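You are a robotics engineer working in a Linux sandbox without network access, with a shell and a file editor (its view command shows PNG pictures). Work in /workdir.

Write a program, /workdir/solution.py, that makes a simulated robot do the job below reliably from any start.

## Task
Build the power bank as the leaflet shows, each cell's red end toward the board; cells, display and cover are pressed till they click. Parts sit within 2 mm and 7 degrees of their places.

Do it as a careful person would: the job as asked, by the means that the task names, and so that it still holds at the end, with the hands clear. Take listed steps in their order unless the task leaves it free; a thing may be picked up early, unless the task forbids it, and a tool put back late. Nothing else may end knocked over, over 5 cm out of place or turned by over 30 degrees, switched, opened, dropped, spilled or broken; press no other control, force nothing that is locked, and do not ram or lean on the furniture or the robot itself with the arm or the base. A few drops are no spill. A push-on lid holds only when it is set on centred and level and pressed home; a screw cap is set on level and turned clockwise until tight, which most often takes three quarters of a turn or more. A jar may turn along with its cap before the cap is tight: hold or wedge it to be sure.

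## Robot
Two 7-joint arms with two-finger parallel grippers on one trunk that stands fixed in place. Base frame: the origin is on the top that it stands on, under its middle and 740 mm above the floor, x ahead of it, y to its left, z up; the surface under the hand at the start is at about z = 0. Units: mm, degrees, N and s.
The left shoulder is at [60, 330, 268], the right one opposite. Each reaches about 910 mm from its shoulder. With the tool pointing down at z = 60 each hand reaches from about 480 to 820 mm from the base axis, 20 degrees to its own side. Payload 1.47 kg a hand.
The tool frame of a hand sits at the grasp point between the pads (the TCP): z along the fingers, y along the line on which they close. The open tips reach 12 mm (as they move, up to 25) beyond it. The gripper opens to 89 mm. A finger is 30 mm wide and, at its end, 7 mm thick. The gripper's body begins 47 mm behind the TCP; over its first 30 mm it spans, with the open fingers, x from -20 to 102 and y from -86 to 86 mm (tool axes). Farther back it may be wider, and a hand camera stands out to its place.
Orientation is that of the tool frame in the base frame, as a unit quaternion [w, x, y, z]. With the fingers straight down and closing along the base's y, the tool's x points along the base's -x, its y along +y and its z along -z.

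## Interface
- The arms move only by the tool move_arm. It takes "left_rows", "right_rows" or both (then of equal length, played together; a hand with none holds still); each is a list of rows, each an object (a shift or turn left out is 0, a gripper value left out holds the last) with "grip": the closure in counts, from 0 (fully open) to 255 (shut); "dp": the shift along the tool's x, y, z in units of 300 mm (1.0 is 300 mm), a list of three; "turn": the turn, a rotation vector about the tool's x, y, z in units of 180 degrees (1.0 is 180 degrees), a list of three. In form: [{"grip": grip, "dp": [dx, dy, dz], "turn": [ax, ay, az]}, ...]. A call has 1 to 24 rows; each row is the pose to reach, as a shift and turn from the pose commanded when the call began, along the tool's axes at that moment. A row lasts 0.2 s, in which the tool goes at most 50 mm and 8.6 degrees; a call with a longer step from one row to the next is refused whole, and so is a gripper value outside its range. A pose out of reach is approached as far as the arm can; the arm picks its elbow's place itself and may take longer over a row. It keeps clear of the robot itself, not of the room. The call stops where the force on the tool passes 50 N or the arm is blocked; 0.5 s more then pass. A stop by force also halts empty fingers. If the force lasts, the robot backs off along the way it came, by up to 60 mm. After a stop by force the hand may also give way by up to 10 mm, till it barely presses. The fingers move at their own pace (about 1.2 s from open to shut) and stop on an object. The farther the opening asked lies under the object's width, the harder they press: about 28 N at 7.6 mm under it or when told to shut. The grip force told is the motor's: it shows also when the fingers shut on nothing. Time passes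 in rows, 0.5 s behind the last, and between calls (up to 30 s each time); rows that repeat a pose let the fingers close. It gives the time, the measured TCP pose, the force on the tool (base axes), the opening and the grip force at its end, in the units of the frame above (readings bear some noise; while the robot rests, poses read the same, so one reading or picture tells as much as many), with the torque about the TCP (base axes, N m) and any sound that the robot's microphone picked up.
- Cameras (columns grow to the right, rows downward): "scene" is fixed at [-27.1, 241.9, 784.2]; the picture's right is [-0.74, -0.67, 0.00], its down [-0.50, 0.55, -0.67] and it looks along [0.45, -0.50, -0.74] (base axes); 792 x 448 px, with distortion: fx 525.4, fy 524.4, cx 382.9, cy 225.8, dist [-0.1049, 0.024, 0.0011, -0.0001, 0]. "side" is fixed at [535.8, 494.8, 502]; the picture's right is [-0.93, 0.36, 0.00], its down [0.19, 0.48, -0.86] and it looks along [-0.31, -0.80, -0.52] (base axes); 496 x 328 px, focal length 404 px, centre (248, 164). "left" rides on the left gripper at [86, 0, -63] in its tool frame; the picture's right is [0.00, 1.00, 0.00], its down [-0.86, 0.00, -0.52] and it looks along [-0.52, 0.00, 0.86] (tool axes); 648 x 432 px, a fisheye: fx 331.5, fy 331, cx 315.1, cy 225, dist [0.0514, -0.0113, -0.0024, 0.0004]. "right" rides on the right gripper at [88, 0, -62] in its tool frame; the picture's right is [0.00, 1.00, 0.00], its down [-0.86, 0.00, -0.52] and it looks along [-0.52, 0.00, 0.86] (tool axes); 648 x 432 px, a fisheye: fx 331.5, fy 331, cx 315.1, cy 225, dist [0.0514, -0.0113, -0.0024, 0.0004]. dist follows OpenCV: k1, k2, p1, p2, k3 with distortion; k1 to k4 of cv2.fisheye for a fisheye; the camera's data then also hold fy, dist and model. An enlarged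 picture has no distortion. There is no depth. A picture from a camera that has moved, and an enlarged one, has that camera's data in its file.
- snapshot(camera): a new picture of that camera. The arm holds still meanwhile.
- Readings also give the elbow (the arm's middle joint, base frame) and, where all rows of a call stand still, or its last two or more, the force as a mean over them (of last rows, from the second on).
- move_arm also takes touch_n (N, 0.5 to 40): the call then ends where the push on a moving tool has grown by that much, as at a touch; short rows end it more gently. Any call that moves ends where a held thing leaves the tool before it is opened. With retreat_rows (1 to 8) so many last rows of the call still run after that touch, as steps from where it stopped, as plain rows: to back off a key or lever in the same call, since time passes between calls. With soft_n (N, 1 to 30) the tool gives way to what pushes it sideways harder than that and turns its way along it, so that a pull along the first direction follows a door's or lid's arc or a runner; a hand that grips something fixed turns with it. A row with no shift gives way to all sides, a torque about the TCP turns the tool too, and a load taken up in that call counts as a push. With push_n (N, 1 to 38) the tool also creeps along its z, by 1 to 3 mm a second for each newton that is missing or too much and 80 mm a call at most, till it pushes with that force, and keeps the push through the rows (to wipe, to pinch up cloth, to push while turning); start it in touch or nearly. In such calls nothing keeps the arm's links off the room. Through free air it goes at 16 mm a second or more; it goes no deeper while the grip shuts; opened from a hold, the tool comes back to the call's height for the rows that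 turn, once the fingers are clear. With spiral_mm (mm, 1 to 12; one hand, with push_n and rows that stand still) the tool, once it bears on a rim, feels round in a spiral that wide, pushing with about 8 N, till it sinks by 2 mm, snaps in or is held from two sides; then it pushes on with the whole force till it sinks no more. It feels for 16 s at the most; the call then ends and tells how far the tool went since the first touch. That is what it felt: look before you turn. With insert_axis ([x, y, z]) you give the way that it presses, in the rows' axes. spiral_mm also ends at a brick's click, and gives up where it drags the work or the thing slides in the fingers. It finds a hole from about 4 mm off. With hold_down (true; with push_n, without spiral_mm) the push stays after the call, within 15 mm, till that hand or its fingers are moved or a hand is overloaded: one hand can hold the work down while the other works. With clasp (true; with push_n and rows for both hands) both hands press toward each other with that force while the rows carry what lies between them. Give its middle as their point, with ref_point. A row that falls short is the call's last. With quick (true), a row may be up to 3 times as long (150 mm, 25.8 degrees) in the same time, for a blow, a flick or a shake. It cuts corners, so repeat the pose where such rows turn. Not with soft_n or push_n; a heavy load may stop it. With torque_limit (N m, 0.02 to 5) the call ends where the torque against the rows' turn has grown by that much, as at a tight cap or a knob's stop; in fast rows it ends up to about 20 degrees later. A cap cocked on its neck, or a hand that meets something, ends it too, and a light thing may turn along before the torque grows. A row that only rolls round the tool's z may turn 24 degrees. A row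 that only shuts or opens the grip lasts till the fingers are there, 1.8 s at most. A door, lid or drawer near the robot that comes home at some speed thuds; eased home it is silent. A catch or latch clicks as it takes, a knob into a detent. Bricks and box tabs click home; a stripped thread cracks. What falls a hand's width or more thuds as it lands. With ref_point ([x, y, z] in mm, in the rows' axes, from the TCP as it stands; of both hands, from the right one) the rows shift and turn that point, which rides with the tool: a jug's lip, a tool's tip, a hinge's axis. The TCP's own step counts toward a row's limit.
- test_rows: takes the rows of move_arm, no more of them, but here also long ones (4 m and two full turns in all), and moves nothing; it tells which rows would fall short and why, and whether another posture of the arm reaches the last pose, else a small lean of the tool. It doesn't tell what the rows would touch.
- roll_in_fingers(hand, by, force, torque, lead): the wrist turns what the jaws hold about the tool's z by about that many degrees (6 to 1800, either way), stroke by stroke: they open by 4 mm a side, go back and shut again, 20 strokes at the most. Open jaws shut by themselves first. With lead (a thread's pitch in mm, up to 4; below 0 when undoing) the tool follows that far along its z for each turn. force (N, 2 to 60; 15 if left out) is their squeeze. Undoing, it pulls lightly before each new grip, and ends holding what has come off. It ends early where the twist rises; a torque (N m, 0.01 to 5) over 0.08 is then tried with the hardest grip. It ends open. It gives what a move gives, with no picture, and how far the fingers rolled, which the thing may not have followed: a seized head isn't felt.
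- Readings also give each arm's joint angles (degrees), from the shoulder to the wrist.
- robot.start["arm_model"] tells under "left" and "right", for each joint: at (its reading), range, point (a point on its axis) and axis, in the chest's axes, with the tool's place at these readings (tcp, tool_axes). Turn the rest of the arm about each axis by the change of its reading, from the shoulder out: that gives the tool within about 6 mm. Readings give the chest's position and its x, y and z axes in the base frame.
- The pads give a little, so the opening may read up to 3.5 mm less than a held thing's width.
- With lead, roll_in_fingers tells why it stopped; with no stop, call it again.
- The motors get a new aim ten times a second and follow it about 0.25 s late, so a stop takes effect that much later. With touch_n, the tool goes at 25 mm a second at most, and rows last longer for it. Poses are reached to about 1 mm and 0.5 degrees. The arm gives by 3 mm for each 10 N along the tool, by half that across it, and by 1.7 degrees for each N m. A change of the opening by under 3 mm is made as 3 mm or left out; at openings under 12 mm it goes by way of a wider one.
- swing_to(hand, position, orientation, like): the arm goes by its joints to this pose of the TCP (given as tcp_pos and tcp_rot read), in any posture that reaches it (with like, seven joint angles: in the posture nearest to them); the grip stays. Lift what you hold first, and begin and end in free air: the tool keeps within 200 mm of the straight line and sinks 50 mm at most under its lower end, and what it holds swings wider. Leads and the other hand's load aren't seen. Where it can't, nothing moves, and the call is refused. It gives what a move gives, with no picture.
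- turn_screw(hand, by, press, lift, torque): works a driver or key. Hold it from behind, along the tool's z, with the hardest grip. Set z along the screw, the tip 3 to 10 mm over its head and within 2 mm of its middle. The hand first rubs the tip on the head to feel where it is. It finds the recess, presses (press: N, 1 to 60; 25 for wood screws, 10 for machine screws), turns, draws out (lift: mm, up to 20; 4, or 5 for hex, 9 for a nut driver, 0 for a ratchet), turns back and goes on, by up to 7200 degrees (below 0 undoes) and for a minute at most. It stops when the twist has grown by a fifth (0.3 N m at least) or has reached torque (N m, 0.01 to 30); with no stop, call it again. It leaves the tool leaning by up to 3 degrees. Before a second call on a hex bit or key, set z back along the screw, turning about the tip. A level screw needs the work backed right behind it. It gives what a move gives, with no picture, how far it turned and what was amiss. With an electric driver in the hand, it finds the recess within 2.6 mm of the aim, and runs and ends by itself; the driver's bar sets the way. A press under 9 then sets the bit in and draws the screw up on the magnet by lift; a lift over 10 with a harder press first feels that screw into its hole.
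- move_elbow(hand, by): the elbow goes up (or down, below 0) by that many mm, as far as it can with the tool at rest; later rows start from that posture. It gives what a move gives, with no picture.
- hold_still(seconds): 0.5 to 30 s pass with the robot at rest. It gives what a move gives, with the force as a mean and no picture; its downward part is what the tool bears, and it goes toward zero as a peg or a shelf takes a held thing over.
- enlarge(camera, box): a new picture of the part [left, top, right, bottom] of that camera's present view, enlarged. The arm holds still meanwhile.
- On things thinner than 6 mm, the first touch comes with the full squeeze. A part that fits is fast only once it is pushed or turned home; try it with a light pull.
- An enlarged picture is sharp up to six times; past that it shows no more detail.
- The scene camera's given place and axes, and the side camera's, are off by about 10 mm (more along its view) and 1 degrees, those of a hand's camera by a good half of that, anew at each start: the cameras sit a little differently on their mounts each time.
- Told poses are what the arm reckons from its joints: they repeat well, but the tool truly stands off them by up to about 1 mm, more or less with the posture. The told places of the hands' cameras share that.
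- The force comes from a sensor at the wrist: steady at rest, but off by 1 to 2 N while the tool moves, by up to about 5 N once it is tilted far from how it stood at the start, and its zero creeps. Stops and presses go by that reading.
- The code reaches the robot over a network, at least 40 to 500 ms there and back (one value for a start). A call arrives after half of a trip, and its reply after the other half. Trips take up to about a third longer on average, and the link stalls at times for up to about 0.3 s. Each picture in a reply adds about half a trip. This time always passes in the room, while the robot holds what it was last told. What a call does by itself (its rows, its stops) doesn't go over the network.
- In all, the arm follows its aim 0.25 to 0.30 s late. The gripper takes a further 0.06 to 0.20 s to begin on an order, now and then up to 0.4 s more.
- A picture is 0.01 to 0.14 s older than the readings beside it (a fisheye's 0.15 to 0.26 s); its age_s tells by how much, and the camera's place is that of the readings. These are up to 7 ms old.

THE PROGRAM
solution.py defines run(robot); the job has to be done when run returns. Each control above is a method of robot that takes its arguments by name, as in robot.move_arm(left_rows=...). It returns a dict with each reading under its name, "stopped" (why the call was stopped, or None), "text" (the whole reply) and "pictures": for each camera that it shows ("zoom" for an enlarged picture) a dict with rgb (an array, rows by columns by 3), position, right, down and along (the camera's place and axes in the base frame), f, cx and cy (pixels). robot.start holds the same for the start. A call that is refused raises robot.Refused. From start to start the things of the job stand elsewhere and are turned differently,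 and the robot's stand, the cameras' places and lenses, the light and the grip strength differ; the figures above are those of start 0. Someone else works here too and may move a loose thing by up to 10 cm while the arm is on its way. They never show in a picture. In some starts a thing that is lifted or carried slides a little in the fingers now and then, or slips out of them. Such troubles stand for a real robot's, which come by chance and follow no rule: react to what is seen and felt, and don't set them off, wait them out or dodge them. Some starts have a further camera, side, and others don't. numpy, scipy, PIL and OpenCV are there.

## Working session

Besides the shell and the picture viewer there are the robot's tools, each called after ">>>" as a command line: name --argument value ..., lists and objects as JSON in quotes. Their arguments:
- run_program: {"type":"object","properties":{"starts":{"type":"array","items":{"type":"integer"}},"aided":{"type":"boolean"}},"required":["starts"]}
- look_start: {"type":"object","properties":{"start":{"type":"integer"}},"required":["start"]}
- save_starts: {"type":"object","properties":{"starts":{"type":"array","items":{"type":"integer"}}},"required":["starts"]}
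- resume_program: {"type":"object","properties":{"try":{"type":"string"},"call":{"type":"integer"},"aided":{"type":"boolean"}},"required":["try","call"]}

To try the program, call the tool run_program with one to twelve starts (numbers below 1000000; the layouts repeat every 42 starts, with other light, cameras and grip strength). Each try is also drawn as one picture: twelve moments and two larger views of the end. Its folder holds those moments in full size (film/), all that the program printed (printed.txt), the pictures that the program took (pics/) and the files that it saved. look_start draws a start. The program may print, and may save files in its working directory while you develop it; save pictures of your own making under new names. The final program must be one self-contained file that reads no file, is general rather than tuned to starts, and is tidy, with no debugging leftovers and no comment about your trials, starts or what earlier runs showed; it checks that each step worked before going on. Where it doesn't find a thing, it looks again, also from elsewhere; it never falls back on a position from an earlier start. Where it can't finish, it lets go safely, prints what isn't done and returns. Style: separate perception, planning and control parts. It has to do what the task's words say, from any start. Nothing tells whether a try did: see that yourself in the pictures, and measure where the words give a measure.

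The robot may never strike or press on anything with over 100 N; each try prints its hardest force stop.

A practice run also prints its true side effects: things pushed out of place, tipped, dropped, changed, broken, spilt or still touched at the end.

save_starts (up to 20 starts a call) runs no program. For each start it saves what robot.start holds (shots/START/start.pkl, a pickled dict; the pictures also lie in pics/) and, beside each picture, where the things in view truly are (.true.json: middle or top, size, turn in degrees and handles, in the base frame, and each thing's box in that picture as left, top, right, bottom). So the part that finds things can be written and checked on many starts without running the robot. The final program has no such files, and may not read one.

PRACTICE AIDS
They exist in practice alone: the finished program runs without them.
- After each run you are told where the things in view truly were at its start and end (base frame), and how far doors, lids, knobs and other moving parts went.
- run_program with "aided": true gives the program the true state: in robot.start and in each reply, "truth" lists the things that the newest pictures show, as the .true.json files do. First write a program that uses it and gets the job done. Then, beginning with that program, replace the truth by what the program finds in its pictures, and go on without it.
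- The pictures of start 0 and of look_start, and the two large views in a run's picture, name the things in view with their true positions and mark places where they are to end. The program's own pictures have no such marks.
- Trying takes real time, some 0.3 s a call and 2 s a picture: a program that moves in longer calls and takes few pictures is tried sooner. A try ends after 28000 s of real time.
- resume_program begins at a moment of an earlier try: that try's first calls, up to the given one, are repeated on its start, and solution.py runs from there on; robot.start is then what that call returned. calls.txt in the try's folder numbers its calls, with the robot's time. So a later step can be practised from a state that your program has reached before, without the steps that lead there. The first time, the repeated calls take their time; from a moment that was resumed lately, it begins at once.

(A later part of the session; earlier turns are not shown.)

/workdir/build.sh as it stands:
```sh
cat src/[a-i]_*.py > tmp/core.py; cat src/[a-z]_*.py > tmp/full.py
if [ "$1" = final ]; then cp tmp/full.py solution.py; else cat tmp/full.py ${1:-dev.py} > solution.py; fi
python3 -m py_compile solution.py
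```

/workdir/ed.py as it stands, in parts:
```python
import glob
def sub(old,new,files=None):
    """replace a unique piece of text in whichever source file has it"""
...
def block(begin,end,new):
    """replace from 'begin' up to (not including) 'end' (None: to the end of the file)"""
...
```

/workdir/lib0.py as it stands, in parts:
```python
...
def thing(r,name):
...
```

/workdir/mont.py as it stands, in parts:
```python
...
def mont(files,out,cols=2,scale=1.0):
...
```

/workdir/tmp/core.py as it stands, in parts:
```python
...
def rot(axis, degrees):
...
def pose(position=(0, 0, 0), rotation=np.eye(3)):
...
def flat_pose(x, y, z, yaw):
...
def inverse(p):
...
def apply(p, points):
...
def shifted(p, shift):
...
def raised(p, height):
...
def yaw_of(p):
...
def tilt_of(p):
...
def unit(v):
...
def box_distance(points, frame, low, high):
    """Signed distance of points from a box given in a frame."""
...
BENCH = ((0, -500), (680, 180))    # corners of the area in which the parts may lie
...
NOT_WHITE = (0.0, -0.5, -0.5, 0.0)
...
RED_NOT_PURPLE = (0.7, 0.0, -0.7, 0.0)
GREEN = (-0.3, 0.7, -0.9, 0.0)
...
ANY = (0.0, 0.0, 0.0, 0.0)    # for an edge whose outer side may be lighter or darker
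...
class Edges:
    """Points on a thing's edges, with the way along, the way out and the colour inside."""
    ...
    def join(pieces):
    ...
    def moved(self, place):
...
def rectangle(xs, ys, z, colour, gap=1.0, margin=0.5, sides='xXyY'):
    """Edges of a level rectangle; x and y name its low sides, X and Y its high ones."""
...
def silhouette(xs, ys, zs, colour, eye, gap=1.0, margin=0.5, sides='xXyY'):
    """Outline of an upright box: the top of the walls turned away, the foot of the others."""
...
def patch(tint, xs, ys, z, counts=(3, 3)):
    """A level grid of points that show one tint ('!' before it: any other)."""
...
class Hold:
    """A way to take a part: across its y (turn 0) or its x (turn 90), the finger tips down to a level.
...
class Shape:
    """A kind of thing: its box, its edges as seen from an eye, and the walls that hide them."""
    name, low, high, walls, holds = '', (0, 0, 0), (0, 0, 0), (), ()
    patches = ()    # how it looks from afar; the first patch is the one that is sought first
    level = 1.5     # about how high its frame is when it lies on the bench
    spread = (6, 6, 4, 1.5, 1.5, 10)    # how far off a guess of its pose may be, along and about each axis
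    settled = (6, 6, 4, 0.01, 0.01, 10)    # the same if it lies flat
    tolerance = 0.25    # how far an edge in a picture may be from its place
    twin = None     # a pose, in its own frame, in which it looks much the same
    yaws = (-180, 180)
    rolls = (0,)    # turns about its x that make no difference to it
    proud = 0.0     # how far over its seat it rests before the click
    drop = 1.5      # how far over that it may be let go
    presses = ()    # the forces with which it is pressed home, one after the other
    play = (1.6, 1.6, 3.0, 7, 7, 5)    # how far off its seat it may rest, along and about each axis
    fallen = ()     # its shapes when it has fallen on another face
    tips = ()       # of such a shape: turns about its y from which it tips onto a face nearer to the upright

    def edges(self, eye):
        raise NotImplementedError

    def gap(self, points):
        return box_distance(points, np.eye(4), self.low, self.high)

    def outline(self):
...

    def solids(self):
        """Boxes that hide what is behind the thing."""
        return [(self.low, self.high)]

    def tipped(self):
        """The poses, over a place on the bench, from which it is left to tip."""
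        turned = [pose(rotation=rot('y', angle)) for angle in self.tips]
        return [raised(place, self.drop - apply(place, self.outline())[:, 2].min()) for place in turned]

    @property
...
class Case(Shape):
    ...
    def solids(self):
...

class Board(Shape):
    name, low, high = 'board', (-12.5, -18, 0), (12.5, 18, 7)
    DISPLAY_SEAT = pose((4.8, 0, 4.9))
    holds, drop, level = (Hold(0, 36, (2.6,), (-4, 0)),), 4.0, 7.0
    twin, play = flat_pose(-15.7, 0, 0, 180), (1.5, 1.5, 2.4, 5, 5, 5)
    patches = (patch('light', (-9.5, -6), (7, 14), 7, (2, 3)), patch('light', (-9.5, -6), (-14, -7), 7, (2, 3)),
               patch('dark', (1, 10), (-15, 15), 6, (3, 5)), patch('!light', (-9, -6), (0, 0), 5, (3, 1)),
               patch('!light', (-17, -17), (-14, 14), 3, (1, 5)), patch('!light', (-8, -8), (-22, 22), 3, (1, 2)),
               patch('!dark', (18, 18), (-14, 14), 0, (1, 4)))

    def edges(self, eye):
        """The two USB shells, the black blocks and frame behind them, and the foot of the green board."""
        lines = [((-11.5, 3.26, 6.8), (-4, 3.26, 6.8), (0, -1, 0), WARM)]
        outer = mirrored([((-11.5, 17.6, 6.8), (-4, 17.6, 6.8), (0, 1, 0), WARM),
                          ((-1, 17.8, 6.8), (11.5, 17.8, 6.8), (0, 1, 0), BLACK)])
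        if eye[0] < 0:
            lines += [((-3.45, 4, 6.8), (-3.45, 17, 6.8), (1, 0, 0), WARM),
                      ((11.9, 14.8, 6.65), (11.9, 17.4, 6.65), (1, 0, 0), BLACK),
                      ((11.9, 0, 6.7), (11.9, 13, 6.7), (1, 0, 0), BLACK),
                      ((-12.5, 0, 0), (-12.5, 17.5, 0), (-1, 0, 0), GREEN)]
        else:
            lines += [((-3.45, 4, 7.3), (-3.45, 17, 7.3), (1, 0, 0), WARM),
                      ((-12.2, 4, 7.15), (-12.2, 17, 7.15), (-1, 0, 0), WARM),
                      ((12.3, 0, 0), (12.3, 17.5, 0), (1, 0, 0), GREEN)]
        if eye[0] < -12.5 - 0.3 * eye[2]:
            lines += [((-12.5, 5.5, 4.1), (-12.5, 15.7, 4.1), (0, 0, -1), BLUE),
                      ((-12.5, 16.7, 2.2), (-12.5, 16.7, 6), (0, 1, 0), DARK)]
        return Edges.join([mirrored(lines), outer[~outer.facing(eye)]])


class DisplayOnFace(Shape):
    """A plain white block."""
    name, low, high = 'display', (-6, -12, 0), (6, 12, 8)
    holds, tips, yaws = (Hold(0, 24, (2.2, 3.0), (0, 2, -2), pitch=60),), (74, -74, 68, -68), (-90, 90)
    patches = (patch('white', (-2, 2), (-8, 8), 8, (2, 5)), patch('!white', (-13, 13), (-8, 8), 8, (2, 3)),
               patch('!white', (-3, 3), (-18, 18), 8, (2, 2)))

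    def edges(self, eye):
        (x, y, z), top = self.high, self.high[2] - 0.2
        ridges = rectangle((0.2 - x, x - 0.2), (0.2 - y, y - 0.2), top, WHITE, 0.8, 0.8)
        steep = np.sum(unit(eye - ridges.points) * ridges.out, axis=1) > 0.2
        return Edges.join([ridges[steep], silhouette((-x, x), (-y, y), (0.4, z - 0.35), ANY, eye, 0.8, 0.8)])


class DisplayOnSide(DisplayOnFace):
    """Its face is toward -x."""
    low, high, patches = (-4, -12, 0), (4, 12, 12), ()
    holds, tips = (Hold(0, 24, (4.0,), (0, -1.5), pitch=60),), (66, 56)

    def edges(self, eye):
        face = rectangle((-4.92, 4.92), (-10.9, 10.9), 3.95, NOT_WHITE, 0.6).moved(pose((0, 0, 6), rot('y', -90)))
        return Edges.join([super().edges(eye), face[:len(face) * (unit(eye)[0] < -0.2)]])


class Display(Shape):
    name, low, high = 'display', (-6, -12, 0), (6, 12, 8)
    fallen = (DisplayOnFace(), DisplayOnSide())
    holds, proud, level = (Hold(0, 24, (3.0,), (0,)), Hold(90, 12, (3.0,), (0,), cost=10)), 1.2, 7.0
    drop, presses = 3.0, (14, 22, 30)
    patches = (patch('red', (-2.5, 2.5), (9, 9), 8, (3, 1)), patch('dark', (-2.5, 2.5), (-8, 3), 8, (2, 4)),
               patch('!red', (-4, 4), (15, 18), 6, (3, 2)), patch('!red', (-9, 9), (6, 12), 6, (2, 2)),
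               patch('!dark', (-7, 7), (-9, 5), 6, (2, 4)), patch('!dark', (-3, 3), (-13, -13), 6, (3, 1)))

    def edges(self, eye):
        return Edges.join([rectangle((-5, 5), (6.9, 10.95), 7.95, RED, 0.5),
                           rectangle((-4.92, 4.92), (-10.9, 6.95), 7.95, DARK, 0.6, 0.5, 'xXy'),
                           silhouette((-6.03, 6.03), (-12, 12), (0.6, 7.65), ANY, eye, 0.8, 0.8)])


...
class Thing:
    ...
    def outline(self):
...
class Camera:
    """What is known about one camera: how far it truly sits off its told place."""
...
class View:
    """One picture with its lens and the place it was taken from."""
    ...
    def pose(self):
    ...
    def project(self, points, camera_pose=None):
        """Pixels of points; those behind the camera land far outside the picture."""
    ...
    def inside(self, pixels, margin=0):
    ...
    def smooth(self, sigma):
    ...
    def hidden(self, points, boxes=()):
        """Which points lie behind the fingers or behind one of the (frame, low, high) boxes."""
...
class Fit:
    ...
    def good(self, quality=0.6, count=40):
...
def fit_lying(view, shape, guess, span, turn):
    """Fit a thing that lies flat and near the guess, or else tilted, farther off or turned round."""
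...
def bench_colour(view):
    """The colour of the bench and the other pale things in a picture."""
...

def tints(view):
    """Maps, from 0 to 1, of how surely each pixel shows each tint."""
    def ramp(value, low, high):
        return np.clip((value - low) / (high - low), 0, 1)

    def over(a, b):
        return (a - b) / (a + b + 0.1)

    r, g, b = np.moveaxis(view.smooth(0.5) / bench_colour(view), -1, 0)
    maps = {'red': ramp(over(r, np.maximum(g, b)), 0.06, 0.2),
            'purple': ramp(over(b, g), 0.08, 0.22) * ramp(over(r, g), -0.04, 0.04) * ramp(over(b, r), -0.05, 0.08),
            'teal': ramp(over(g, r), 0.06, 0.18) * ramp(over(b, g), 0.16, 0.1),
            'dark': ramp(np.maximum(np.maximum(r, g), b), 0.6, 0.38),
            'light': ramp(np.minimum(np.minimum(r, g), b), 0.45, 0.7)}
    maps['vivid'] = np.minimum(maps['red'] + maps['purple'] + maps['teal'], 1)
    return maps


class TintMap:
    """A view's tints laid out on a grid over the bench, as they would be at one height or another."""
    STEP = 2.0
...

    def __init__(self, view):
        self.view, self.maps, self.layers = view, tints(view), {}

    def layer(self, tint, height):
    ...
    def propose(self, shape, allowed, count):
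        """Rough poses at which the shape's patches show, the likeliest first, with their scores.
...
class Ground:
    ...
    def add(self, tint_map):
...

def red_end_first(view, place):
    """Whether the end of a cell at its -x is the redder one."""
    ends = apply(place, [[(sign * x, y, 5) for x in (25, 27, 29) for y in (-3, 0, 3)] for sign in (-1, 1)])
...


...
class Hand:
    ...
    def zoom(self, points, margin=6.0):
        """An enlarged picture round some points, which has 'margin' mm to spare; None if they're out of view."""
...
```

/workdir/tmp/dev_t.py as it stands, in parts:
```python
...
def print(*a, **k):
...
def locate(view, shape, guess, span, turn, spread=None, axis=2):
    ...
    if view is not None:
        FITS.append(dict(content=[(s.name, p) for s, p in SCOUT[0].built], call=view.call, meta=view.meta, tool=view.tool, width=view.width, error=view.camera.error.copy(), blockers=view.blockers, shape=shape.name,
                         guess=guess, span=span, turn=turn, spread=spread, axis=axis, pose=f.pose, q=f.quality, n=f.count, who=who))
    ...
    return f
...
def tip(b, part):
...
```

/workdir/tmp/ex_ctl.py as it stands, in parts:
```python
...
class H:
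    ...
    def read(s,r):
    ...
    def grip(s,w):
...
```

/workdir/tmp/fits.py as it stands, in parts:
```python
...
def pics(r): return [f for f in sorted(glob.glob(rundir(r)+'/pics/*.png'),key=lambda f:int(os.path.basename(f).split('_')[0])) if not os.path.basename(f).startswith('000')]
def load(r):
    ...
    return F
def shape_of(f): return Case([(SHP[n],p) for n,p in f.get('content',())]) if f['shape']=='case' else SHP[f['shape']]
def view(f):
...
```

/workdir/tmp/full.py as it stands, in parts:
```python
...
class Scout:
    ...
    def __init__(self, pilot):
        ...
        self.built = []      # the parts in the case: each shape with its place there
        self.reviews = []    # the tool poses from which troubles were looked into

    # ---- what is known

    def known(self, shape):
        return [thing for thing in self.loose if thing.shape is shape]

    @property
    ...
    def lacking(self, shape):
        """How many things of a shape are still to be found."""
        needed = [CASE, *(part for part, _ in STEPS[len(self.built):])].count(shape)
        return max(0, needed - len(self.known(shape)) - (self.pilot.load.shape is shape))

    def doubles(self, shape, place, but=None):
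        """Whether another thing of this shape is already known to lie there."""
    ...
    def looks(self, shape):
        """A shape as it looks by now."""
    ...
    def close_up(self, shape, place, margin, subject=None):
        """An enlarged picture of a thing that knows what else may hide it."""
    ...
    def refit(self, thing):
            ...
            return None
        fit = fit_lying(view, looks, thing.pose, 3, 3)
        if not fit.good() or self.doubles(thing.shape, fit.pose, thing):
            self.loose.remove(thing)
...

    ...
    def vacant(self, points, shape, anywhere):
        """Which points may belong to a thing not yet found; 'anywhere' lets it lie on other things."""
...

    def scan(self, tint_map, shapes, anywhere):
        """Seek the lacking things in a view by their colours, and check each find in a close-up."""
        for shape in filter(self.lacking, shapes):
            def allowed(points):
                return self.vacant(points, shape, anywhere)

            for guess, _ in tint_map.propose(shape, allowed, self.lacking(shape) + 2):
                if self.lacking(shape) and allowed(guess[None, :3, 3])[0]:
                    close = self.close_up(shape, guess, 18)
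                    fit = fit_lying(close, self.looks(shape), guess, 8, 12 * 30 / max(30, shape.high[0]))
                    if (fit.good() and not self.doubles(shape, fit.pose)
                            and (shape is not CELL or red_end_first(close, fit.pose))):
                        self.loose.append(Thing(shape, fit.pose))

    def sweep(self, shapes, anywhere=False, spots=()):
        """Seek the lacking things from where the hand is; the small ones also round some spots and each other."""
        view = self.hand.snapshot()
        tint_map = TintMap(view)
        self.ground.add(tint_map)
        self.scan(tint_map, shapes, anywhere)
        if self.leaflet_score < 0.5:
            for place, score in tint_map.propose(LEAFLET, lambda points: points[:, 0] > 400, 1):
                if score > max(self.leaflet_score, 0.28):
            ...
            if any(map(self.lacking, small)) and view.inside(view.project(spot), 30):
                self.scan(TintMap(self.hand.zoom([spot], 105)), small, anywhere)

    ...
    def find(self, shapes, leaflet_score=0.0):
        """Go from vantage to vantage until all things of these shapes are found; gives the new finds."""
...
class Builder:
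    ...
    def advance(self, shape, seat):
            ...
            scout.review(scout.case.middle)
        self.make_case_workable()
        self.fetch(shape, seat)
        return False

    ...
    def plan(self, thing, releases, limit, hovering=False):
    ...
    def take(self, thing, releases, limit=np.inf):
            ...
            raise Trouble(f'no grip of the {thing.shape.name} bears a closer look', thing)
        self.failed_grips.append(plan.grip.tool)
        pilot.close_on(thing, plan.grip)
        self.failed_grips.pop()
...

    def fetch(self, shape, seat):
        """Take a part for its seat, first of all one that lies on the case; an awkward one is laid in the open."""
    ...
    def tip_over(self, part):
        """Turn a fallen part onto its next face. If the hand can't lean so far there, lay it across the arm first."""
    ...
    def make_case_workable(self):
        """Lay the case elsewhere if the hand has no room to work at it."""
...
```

View /workdir/tmp/a.png

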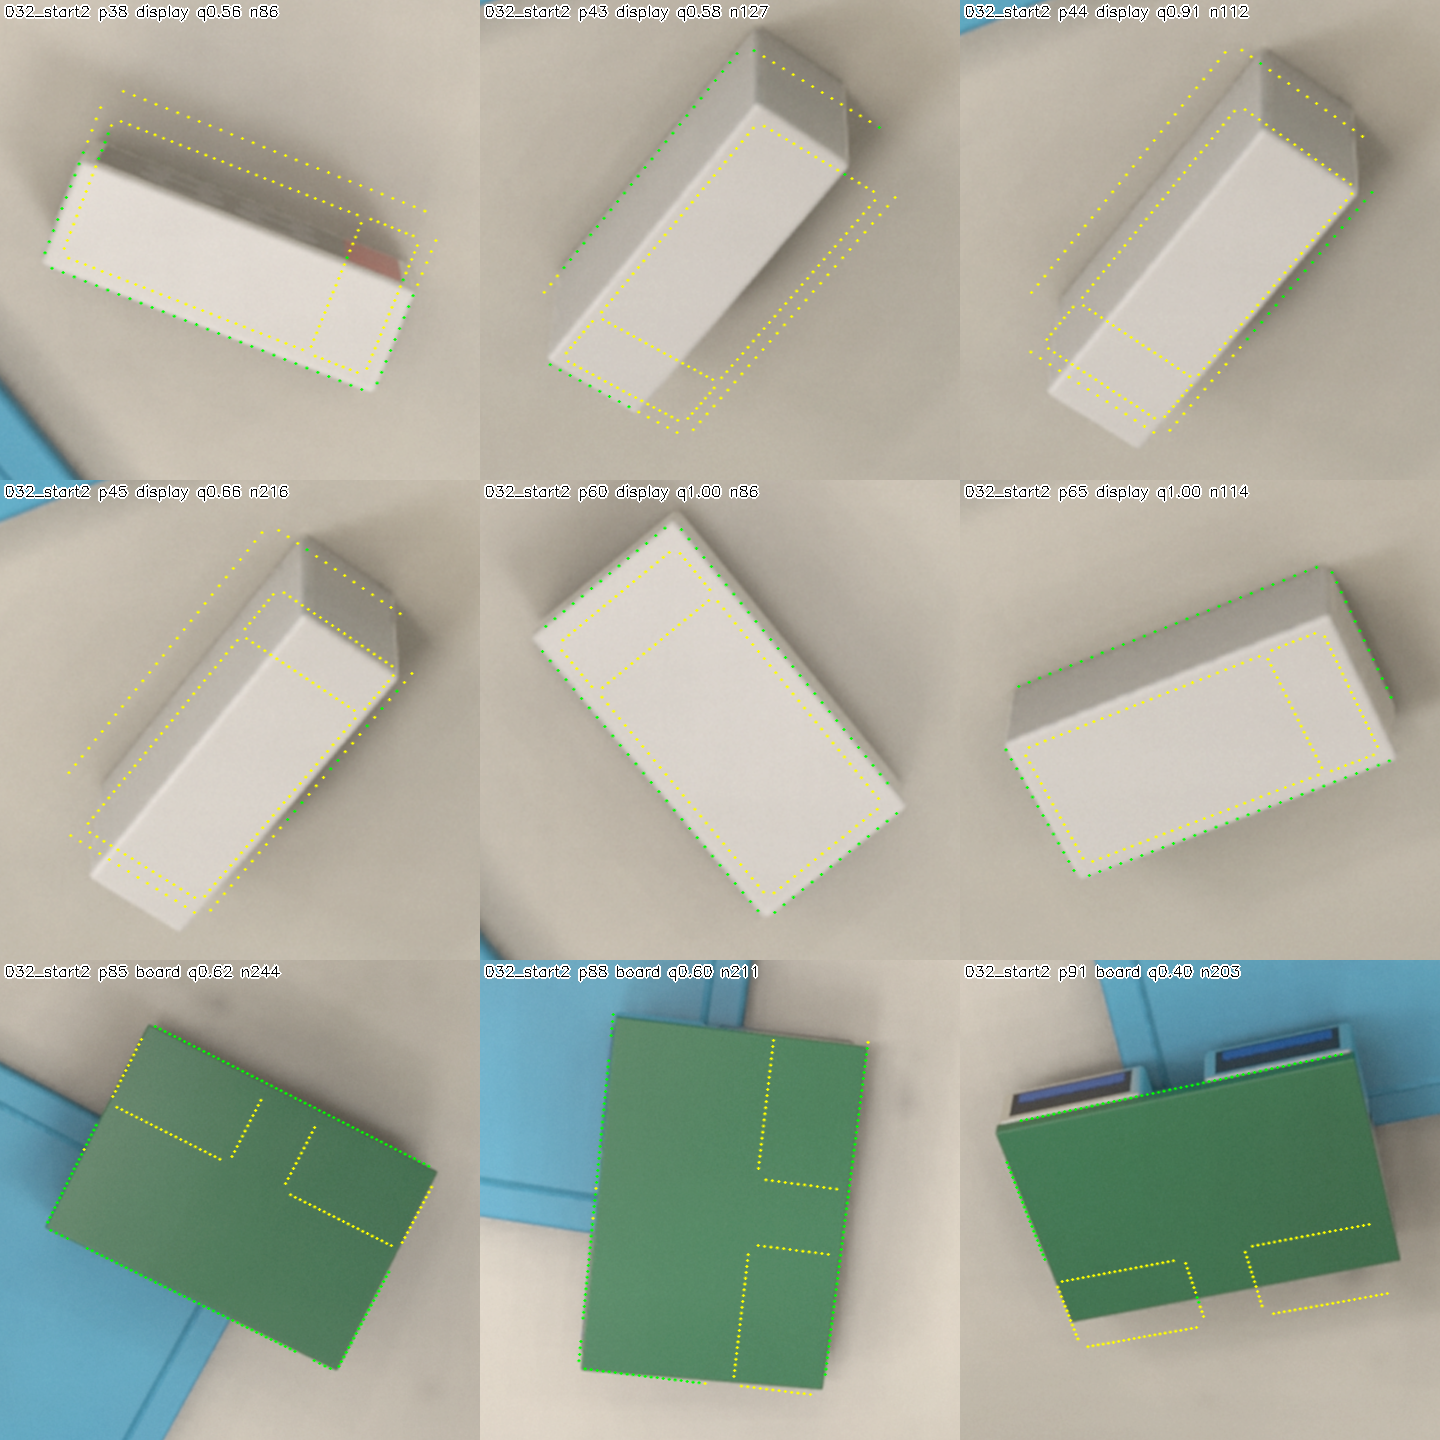

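```bash
cd /workdir && cat > tmp/e49.py <<'EOF'
from ed import *
sub('''    def tipped(self):
        """The poses, over a place on the bench, from which it is left to tip."""
        turned = [pose(rotation=rot('y', angle)) for angle in self.tips]
        return [raised(place, self.drop - apply(place, self.outline())[:, 2].min()) for place in turned]
''','''    def has_colours(self, sample, eye):
        """Whether its colours rule out a mix-up that its edges allow; sample(points) gives the colours in view."""
        return True

    def tipped(self):
        """The poses from which it tips onto the spot where it lay."""
        turned = [pose(rotation=rot('y', angle)) for angle in self.tips]
        pivots = [min(apply(place, self.outline()), key=lambda corner: corner[2]) for place in turned]
        return [shifted(place, (-np.sign(angle) * self.high[0] - x, 0, self.drop - z))
                for angle, place, (x, _, z) in zip(self.tips, turned, pivots)]
''')
sub('''    fallen = ()     # its shapes when it has fallen on another face
''','''    fallen = ()     # its shapes when it has fallen on another face; from afar they all look like the first
''')
sub('''class Board(Shape):
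    name, low, high = 'board', (-12.5, -18, 0), (12.5, 18, 7)
''','''class BoardUpsideDown(Shape):
    """A plain green plate."""
    name, low, high = 'board', (-12.5, -18, 0), (12.5, 18, 7.2)
    holds, tips, drop, yaws = (Hold(0, 36, (2.2,), (0, 9.5, -9.5), pitch=60),), (103, -103), 4.5, (-90, 90)
    spread = (6, 6, 4, 5, 5, 10)
    patches = (patch('green', (-9, 9), (-15, 15), 7, (3, 5)), patch('!green', (-17, 17), (-12, 12), 7, (2, 3)),
               patch('!green', (-8, 8), (-23, 23), 7, (3, 2)))

    def edges(self, eye):
        return silhouette((-12.5, 12.5), (-18, 18), (5.7, 7.2), GREEN, eye)


class Board(Shape):
    name, low, high = 'board', (-12.5, -18, 0), (12.5, 18, 7)
    fallen = (BoardUpsideDown(),)
''')
block('''class DisplayOnSide(DisplayOnFace):''','''class Display(Shape):''','''class DisplayOnSide(DisplayOnFace):
    low, high, holds = (-4, -12, 0), (4, 12, 12), (Hold(0, 24, (4.0,), (0,), pitch=60),)

    def __init__(self, side):
        """Its face is toward +x (side 1) or -x (side -1)."""
        self.side, self.tips = side, (-66 * side, -56 * side)

    def edges(self, eye):
        face = rectangle((-4.92, 4.92), (-10.9, 10.9), 3.95, NOT_WHITE, 0.6)
        shown = [face.moved(pose((0, 0, 6), rot('y', 90 * self.side)))] * int(self.side * unit(eye)[0] > 0.25)
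        return Edges.join([super().edges(eye), *shown])

    def has_colours(self, sample, eye):
        """The red mark shows on the side in view only if that is the face."""
        r, g = sample([(4 * np.sign(eye[0]), y, z) for y in (-9, 9) for z in (4, 6, 8)])[:, :2].T
        marked = np.any(r - g > 0.14 * (r + g))
        return super().has_colours(sample, eye) and marked == (self.side * eye[0] > 0)


''')
sub('''        return Edges.join([ridges[steep], silhouette((-x, x), (-y, y), (0.4, z - 0.35), ANY, eye, 0.8, 0.8)])
''','''        return Edges.join([ridges[steep], silhouette((-x, x), (-y, y), (0.2, z - 0.2), ANY, eye, 0.8, 0.8)])

    def has_colours(self, sample, eye):
        x, y, z = self.high
        top = sample(patch('', (2 - x, x - 2), (2 - y, y - 2), z, (3, 9))[1])[:, :3]
        return len(top) > 9 and top.min() > 0.6 * top.max()
''')
sub("fallen = (DisplayOnFace(), DisplayOnSide())","fallen = (DisplayOnFace(), DisplayOnSide(-1), DisplayOnSide(1))")
sub('''    def solids(self):
        return [((-31.4, -y, -z), (31.4, y, z)) for y, z in ((8.55, 2.5), (6.3, 6.3), (2.5, 8.55))]
''','''    def solids(self):
        return [((-31.4, -y, -z), (31.4, y, z)) for y, z in ((8.55, 2.5), (6.3, 6.3), (2.5, 8.55))]

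    def has_colours(self, sample, eye):
        """The end toward -x is the red one."""
        ends = {sign: sample([(sign * x, y, 5) for x in (25, 27, 29) for y in (-3, 0, 3)]) for sign in (-1, 1)}
        return all(sign * np.median(colours @ RED_NOT_PURPLE) < 0 for sign, colours in ends.items() if len(colours))
''')
block('''def red_end_first(view, place):''',None,'''def colours_agree(view, shape, place):
    def sample(points):
        points = apply(place, points)
        pixels = view.project(points)
        return view.sample(pixels, 1.0)[view.inside(pixels) & ~view.hidden(points)]

    return shape.has_colours(sample, apply(inverse(place), view.pose[:3, 3]))
''')
sub('''def tints(view):''','''def tints(view, bench):''')
sub('''view.smooth(0.5) / bench_colour(view), -1, 0)''','''view.smooth(0.5) / bench, -1, 0)''')
sub('''            'dark': ramp(np.maximum''','''            'green': ramp(over(g, np.maximum(r, b)), 0.05, 0.11),
            'dark': ramp(np.maximum''')
sub('''    maps['vivid'] = np.minimum(maps['red'] + maps['purple'] + maps['teal'], 1)
''','''    maps['vivid'] = np.minimum(maps['red'] + maps['purple'] + maps['teal'], 1)
    # A small white thing on the pale bench stands out only against what lies close round it.
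    blue = view.smooth(1.0)[..., 2] / bench[2]
    around = ndimage.grey_opening(blue, int(20 * view.focal[0] / view.pose[2, 3]))
    maps['white'] = maps['light'] * ramp(over(blue, around), 0.025, 0.05)
''')
sub('''    def __init__(self, view):
        self.view, self.maps, self.layers = view, tints(view), {}
''','''    def __init__(self, view, bench):
        self.view, self.maps, self.layers = view, tints(view, bench), {}
''')
sub('''        self.reviews = []    # the tool poses from which troubles were looked into
''','''        self.reviews = []    # the tool poses from which troubles were looked into
        self.handled = set()    # the shapes of things that were reached for, and so may have fallen over
''')
sub('''    def known(self, shape):
        return [thing for thing in self.loose if thing.shape is shape]
''','''    def known(self, *shapes):
        return [thing for thing in self.loose if thing.shape in shapes]
''')
sub('''        return max(0, needed - len(self.known(shape)) - (self.pilot.load.shape is shape))
''','''        lies = (shape, *shape.fallen)
        return max(0, needed - len(self.known(*lies)) - (self.pilot.load.shape in lies))
''')
block('''    def scan(self, tint_map, shapes, anywhere):''','''    def sweep(self''','''    def scan(self, tint_map, shapes, anywhere):
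        """Seek the lacking things in a view by their colours, and look closely at each find."""
        for shape in shapes:
            def allowed(points):
                return self.vacant(points, shape, anywhere)

            for lies in (shape.fallen * (shape in self.handled), (shape,)):
                if lies and self.lacking(shape):
                    for guess, _ in tint_map.propose(lies[0], allowed, self.lacking(shape) + 2):
                        if self.lacking(shape) and allowed(guess[None, :3, 3])[0]:
                            self.examine(lies, guess)

    def examine(self, lies, guess):
        """Count a thing as found if a close-up bears out one of these shapes."""
        view, turn = self.close_up(lies[0], guess, 18), 12 * 30 / max(30, lies[0].high[0])
        fits = {shape: fit_lying(view, self.looks(shape), guess, 8, turn) for shape in lies}
        for shape, fit in sorted(fits.items(), key=lambda entry: -entry[1].quality):
            if fit.good(shape.evidence) and not self.doubles(shape, fit.pose) and colours_agree(view, shape, fit.pose):
                self.loose.append(Thing(shape, fit.pose))
                return

''')
sub('''    tolerance = 0.25    # how far an edge in a picture may be from its place
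''','''    tolerance = 0.25    # how far an edge in a picture may be from its place
    evidence = 0.6      # the share of its edges that must be there for it to count as seen
''')
sub('''    spread = (6, 6, 4, 5, 5, 10)
''','''    spread, evidence = (6, 6, 4, 5, 5, 10), 0.7
''')
sub('''(74, -74, 68, -68), (-90, 90)
''','''(74, -74, 68, -68), (-90, 90)
    spread, evidence = (6, 6, 4, 5, 5, 10), 0.7
''')
sub('''        if not fit.good() or self.doubles(thing.shape, fit.pose, thing):''','''        if not fit.good(looks.evidence) or self.doubles(thing.shape, fit.pose, thing):''')
sub('''        tint_map = TintMap(view)
''','''        bench = bench_colour(view)
        tint_map = TintMap(view, bench)
''')
sub('''self.scan(TintMap(self.hand.zoom([spot], 105)), small, anywhere)''','''self.scan(TintMap(self.hand.zoom([spot], 105), bench), small, anywhere)''')
sub('''        self.failed_grips.append(plan.grip.tool)
''','''        scout.handled.add(thing.shape)
        self.failed_grips.append(plan.grip.tool)
''')
sub('''        self.make_case_workable()
        self.fetch(shape, seat)
''','''        fallen = scout.known(*shape.fallen)
        if fallen:
            self.tip_over(fallen[0])
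        else:
            self.make_case_workable()
            self.fetch(shape, seat)
''')
sub('''blockers=view.blockers, shape=shape.name,''','''blockers=view.blockers, shape=shape.name, variant=(*Board.fallen, *Display.fallen, shape).index(shape),''')
EOF
PYTHONPATH=. python3 tmp/e49.py && sh build.sh && python3 - <<'EOF'
s=open('/workdir/tmp/fits.py').read()
s=s.replace("def shape_of(f): return ","def shape_of(f): return (*Board.fallen,*Display.fallen)[f['variant']] if f.get('variant',4)<4 else ")
open('/workdir/tmp/fits.py','w').write(s)
EOF
cat > tmp/t30.py <<'EOF'
import sys; sys.path.insert(0,'.'); sys.path.insert(0,'tmp')
from fits import *
import json
def vw(r,k,err):
    P=pics(r); meta=json.load(open(P[k][:-4]+'.json')); cam=Camera(); cam.error=err
    return View(dict(meta,rgb=cv2.imread(P[k])[...,::-1]),cam)
def allowed(p): return box_distance(p,np.eye(4),(*BENCH[0],-99),(*BENCH[1],99))<8
ims=[]
for r,pairs,true,sh in (('032_start2',[(36,37),(41,42),(46,47),(51,52)],(322,-15),Display.fallen[0]),('032_start2',[(58,59),(63,64),(68,69),(73,74)],(319,-18),Display.fallen[0]),
                     ('032_start2',[(83,84),(86,87),(89,90),(92,93)],(246,27),Board.fallen[0]),('030_start0',[(32,36)],(330,-81),Display.fallen[0])):
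    err=load(r)[-1]['error']
    for a,b in pairs:
        w=vw(r,a,err); bench=bench_colour(w)
        for v in (w,vw(r,b,err)):
            t=TintMap(v,bench); pr=t.propose(sh,allowed,4)
            print(r,a,[('HIT ' if np.linalg.norm(p[:2,3]-true)<7 else '')+'%.0f,%.0f,%.0f:%.2f'%(*p[:2,3],yaw_of(p),s) for p,s in pr])
            if a in (36,58,32): ims.append(cv2.resize(np.dstack([255*t.maps['white']]*3).astype(np.uint8),(480,320)))
mont(ims,'tmp/a.png',3,1)
for r,ks,true,yaw,lies in (('032_start2',(38,43,48,53,56),(322,-15),104,Display.fallen),('032_start2',(60,65,70,75),(319,-18),74,Display.fallen),('032_start2',(85,88,91,94),(246,27),75,Board.fallen),('032_start2',(31,33,34),None,0,Display.fallen)):
    F=load(r)
    for k in ks:
        f=[f for f in F if f['call']==k][0]; v=view(f); g=flat_pose(true[0]+3,true[1]-2,1.5,yaw+5) if true else f['pose']; o=[]
        for sh in lies:
            x=fit_lying(v,sh,g,8,12); o.append('q%.2f n%d z%.1f t%.0f %s'%(x.quality,x.count,x.pose[2,3],tilt_of(x.pose),colours_agree(v,sh,x.pose)))
        print(k,o)
EOF
OMP_NUM_THREADS=1 timeout 500 python3 tmp/t30.py
```

```text
032_start2 36 ['406,142,-50:0.98', '322,-76,-20:0.96', '104,-12,-70:0.96', '324,-78,40:0.91']
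032_start2 36 ['322,-76,-20:0.98', '324,-6,-70:0.90', '324,-78,40:0.89', '298,66,-90:0.83']
032_start2 41 ['492,-112,30:1.00', '316,-146,50:0.98', '78,24,50:0.97', '376,-264,20:0.97']
032_start2 41 ['324,-66,-30:1.00', '326,-68,20:0.99', 'HIT 324,-16,80:0.98', '320,-146,60:0.97']
032_start2 46 ['416,-38,-70:0.98', 'HIT 320,-16,-70:0.96', '418,-40,70:0.95', '416,-36,-20:0.94']
032_start2 46 ['320,-68,-20:1.00', '294,-142,-20:0.99', '418,-40,-70:0.91', '322,-70,30:0.90']
032_start2 51 ['HIT 320,-16,-70:0.90', '378,144,-80:0.86', '282,72,40:0.85', '300,64,-80:0.83']
032_start2 51 ['316,-4,30:0.86', '282,70,40:0.83', '302,64,40:0.83', '456,-78,-10:0.82']
032_start2 58 ['108,-12,-70:0.99', '406,142,-60:0.97', '322,-76,-20:0.94', '102,-12,50:0.93']
032_start2 58 ['326,-78,20:0.94', '324,-82,70:0.89', '322,-78,-40:0.85', '298,66,-90:0.83']
032_start2 63 ['492,-112,30:1.00', 'HIT 318,-18,70:1.00', '312,-144,50:1.00', '510,-56,-20:0.99']
032_start2 63 ['326,-66,-20:0.99', 'HIT 316,-16,70:0.97', '318,-146,70:0.96', 'HIT 316,-16,-90:0.92']
032_start2 68 ['HIT 314,-18,70:1.00', '414,-38,-70:0.97', 'HIT 316,-18,-90:0.96', '414,-36,-20:0.95']
032_start2 68 ['322,-70,-20:0.99', '292,-140,20:0.99', '294,-142,-40:0.97', '416,-42,-90:0.92']
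032_start2 73 ['HIT 316,-20,70:1.00', '282,72,40:0.91', 'HIT 316,-20,-90:0.90', '376,144,-80:0.86']
032_start2 73 ['HIT 316,-20,70:0.92', '300,64,-80:0.83', '282,70,40:0.83', '302,64,40:0.83']
032_start2 83 ['HIT 244,28,78:0.97', 'HIT 246,28,-74:0.84', 'HIT 246,26,30:0.68', 'HIT 246,30,-26:0.64']
032_start2 83 ['HIT 244,28,78:0.96', 'HIT 246,28,-74:0.84', 'HIT 244,22,22:0.71', '246,34,22:0.64']
032_start2 86 ['HIT 244,28,78:1.00', 'HIT 246,28,-74:0.89', 'HIT 248,28,30:0.69', 'HIT 244,26,-26:0.61']
032_start2 86 ['HIT 244,28,78:1.00', 'HIT 246,28,-74:0.89', 'HIT 246,26,30:0.71', 'HIT 244,26,-26:0.59']
032_start2 89 ['HIT 244,28,78:1.00', 'HIT 246,28,-74:0.87', 'HIT 244,28,30:0.83', 'HIT 248,24,-26:0.58']
032_start2 89 ['HIT 244,28,78:1.00', 'HIT 246,28,-74:0.83', 'HIT 244,28,30:0.77', 'HIT 248,24,-26:0.62']
032_start2 92 ['HIT 244,28,78:1.00', 'HIT 246,26,-74:0.86', 'HIT 246,26,30:0.71', 'HIT 246,24,-26:0.57']
032_start2 92 ['HIT 246,26,70:1.00', 'HIT 246,26,-74:0.89', 'HIT 244,22,22:0.66', '246,34,22:0.60']
030_start0 32 ['404,-58,-70:1.00', 'HIT 328,-84,-40:1.00', 'HIT 330,-82,20:1.00', '400,128,30:0.99']
030_start0 32 ['400,-60,-60:1.00', 'HIT 328,-84,-40:1.00', 'HIT 330,-82,20:1.00', '394,-78,20:1.00']
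38 ['q0.56 n86 z2.5 t0 False', 'q0.82 n76 z0.7 t4 True', 'q0.82 n76 z0.7 t4 False']
43 ['q0.58 n127 z3.3 t6 False', 'q0.88 n112 z0.0 t0 True', 'q0.46 n216 z-8.6 t0 False']
48 ['q0.52 n86 z2.2 t0 False', 'q0.66 n76 z0.0 t0 False', 'q0.66 n76 z0.0 t0 False']
53 ['q0.55 n86 z5.2 t0 False', 'q1.00 n76 z1.0 t5 True', 'q1.00 n76 z1.0 t5 False']
56 ['q0.30 n86 z3.0 t0 False', 'q1.00 n76 z0.2 t2 True', 'q1.00 n76 z0.2 t2 False']
60 ['q1.00 n86 z0.2 t1 True', 'q0.62 n76 z0.0 t0 False', 'q0.62 n76 z0.0 t0 True']
65 ['q0.99 n114 z0.0 t0 True', 'q0.40 n104 z-5.6 t0 True', 'q0.46 n208 z9.4 t14 False']
70 ['q0.99 n86 z0.2 t1 True', 'q0.72 n104 z1.8 t16 True', 'q0.62 n76 z0.0 t0 False']
75 ['q1.00 n86 z0.0 t0 True', 'q0.50 n76 z-1.8 t0 False', 'q0.50 n76 z-1.8 t0 True']
85 ['q1.00 n122 z2.0 t10 True']
88 ['q1.00 n122 z3.0 t10 True']
91 ['q0.87 n122 z1.9 t5 True']
94 ['q1.00 n122 z2.7 t10 True']
31 ['q0.93 n114 z1.7 t0 False', 'q0.27 n208 z4.9 t0 False', 'q0.62 n104 z13.5 t0 False']
33 ['q0.99 n114 z0.3 t2 False', 'q0.47 n208 z-10.2 t0 False', 'q0.64 n104 z0.0 t0 False']
34 ['q0.86 n114 z1.0 t8 False', 'q0.77 n104 z0.0 t0 False', 'q0.47 n208 z-6.6 t3 False']
```

View /workdir/tmp/a.png

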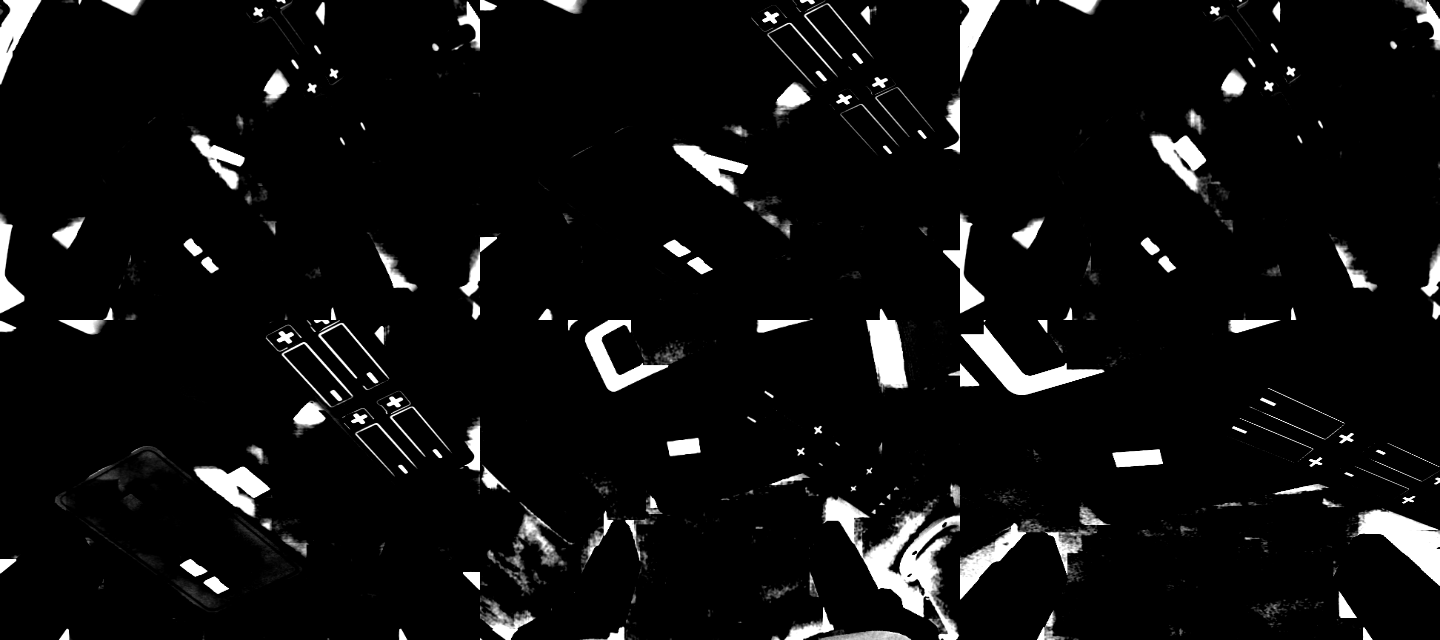

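```bash
cd /workdir && cat > tmp/t31.py <<'EOF'
import sys; sys.path.insert(0,'.'); sys.path.insert(0,'tmp')
from fits import *
import json
def vw(r,k):
    P=pics(r); meta=json.load(open(P[k][:-4]+'.json'))
    return View(dict(meta,rgb=cv2.imread(P[k])[...,::-1]),Camera())
ims=[]
L=[('032_start2',36),('032_start2',59),('030_start0',32)]
for r in ('024_start6','029_start21','027_start16'):
    P=pics(r); L.append((r,[k for k in range(len(P)) if 'right' in P[k]][3]))
for r,k in L:
    v=vw(r,k); bench=bench_colour(v); im=v.smooth(1.5)/bench; light=im.min(-1)>0.6
    ch=(im[...,2]-im[...,0])/(im[...,2]+im[...,0]+0.1); ch-=np.percentile(ch[light],40)
    g=np.clip(128+ch*2500,0,255).astype(np.uint8); g=cv2.applyColorMap(g,cv2.COLORMAP_JET); g[~light]=0
    ims.append(cv2.resize(g,(480,320),interpolation=cv2.INTER_AREA))
mont(ims,'tmp/a.png',3,1)
EOF
OMP_NUM_THREADS=1 timeout 500 python3 tmp/t31.py
```

```text
(no output)
```

View /workdir/tmp/a.png

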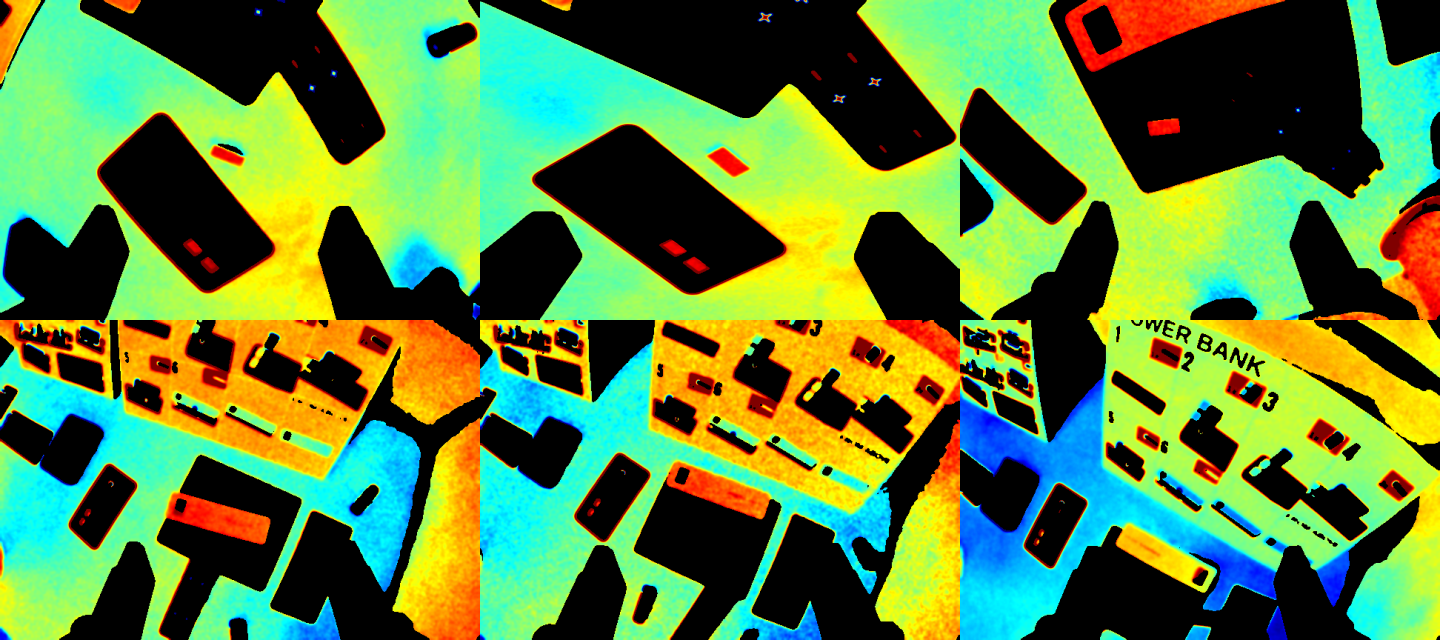

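```bash
cd /workdir && cat > tmp/e50.py <<'EOF'
from ed import *
sub('''    # A small white thing on the pale bench stands out only against what lies close round it.
    blue = view.smooth(1.0)[..., 2] / bench[2]
    around = ndimage.grey_opening(blue, int(20 * view.focal[0] / view.pose[2, 3]))
    maps['white'] = maps['light'] * ramp(over(blue, around), 0.025, 0.05)
''','''    # A small white thing is a little bluer than the bench, and lighter than what lies close round it.
    r, _, b = np.moveaxis(view.smooth(1.2) / bench, -1, 0)
    around = ndimage.grey_opening(b, int(20 * view.focal[0] / view.pose[2, 3]))
    maps['white'] = maps['light'] * ramp(over(b, r), 0.008, 0.02) * ramp(over(b, around), 0.02, 0.045)
''')
sub('''    patches = (patch('white', (-2, 2), (-8, 8), 8, (2, 5)), patch('!white', (-13, 13), (-8, 8), 8, (2, 3)),
               patch('!white', (-3, 3), (-18, 18), 8, (2, 2)))
''','''    patches = (patch('white', (-2, 2), (-4, 4), 9, (2, 3)), patch('white', (-2.5, 2.5), (-9.5, 9.5), 9, (3, 2)),
               patch('!white', (-8.5, 8.5), (-10, 10), 9, (2, 6)), patch('!white', (-4, 4), (-16, 16), 9, (3, 2)))
''')
EOF
PYTHONPATH=. python3 tmp/e50.py && sh build.sh && python3 - <<'EOF'
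s=open('/workdir/tmp/t30.py').read()
s=s.replace("('032_start2',[(83,84),(86,87),(89,90),(92,93)],(246,27),Board.fallen[0]),","")
s=s.replace("(330,-81),Display.fallen[0]))","(330,-81),Display.fallen[0]),('027_start14',[(k,k) for k,f in enumerate(pics('027_start14')) if 'right' in f][4:10],(333,-63),Display.fallen[0]))")
s=s[:s.index("for r,ks,true")]
open('/workdir/tmp/t32.py','w').write(s)
EOF
OMP_NUM_THREADS=1 timeout 500 python3 tmp/t32.py
```

```text
032_start2 36 ['HIT 322,-14,-80:1.00', '296,64,80:0.58', '278,72,60:0.53', 'HIT 324,-14,80:0.53']
032_start2 36 ['HIT 320,-14,-80:1.00', '296,64,80:0.61', '278,72,60:0.58', 'HIT 320,-14,80:0.53']
032_start2 41 ['HIT 322,-12,-80:1.00', '452,-110,-10:0.68', '482,-102,80:0.63', '482,-98,-80:0.62']
032_start2 41 ['HIT 322,-14,-80:1.00', '276,68,-90:0.58', '302,60,50:0.58', '276,70,60:0.58']
032_start2 46 ['HIT 320,-14,-80:1.00', '454,-80,-20:0.58', '278,68,-80:0.58', '278,70,60:0.58']
032_start2 46 ['HIT 320,-14,-80:1.00', '452,-70,40:0.69', 'HIT 322,-12,80:0.58', '296,62,80:0.58']
032_start2 51 ['HIT 320,-14,-80:1.00', '484,-100,80:0.76', '482,-98,-90:0.68', '492,-94,0:0.65']
032_start2 51 ['HIT 320,-14,-80:1.00', '454,-78,0:0.54', '288,68,-90:0.53', '288,68,70:0.51']
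032_start2 58 ['HIT 318,-16,70:0.99', 'HIT 320,-18,-90:0.85', '296,64,80:0.62', '280,72,50:0.58']
032_start2 58 ['HIT 318,-16,70:0.99', 'HIT 320,-18,-90:0.84', '296,64,80:0.62', '278,72,60:0.53']
032_start2 63 ['HIT 322,-14,70:1.00', 'HIT 322,-14,-90:0.81', '452,-108,-10:0.66', '482,-102,80:0.65']
032_start2 63 ['HIT 320,-14,70:1.00', 'HIT 322,-14,-90:0.86', '278,70,50:0.58', '302,60,50:0.55']
032_start2 68 ['HIT 318,-16,80:1.00', 'HIT 318,-16,-80:0.83', '452,-80,-10:0.63', '278,70,60:0.58']
032_start2 68 ['HIT 318,-16,70:1.00', 'HIT 320,-16,-90:0.86', '450,-70,50:0.57', '296,62,80:0.55']
032_start2 73 ['HIT 316,-16,70:1.00', 'HIT 318,-18,-90:0.86', '484,-100,80:0.74', '492,-96,0:0.69']
032_start2 73 ['HIT 316,-16,70:1.00', 'HIT 318,-16,-90:0.90', '306,62,60:0.58', '452,-82,0:0.57']
030_start0 32 ['HIT 330,-84,-20:1.00', '402,-62,-70:0.71', '426,-64,70:0.62', '426,-64,-90:0.62']
030_start0 32 ['HIT 332,-82,-30:1.00', '394,-70,-10:0.74', '412,-60,70:0.63', '406,-60,-90:0.63']
027_start14 26 ['382,122,-80:0.69', '508,-60,-10:0.67', '480,-42,-80:0.62', '500,-44,70:0.62']
027_start14 26 ['382,122,-80:0.69', '508,-60,-10:0.67', '480,-42,-80:0.62', '500,-44,70:0.62']
027_start14 36 ['HIT 334,-62,10:1.00', '184,-328,70:0.59', '96,-262,-50:0.48', '94,-256,60:0.47']
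027_start14 36 ['HIT 334,-62,10:1.00', '184,-328,70:0.59', '96,-262,-50:0.48', '94,-256,60:0.47']
027_start14 45 ['HIT 334,-60,10:1.00', '466,-210,60:0.72', '28,-288,-80:0.64', '26,-284,-10:0.62']
027_start14 45 ['HIT 334,-60,10:1.00', '466,-210,60:0.72', '28,-288,-80:0.64', '26,-284,-10:0.62']
027_start14 49 ['HIT 336,-62,10:0.98', '676,-6,-10:0.84', '672,-138,0:0.69', '472,-66,-10:0.66']
027_start14 49 ['HIT 336,-62,10:0.98', '676,-6,-10:0.84', '672,-138,0:0.69', '472,-66,-10:0.66']
027_start14 50 ['HIT 336,-64,10:1.00', '508,-58,0:0.71', '182,-136,-30:0.70', '472,-46,-30:0.69']
027_start14 50 ['HIT 336,-64,10:1.00', '508,-58,0:0.71', '182,-136,-30:0.70', '472,-46,-30:0.69']
027_start14 54 ['HIT 336,-62,10:0.97', '510,-52,0:0.68', '464,-208,50:0.67', '472,-70,-10:0.66']
027_start14 54 ['HIT 336,-62,10:0.97', '510,-52,0:0.68', '464,-208,50:0.67', '472,-70,-10:0.66']
```

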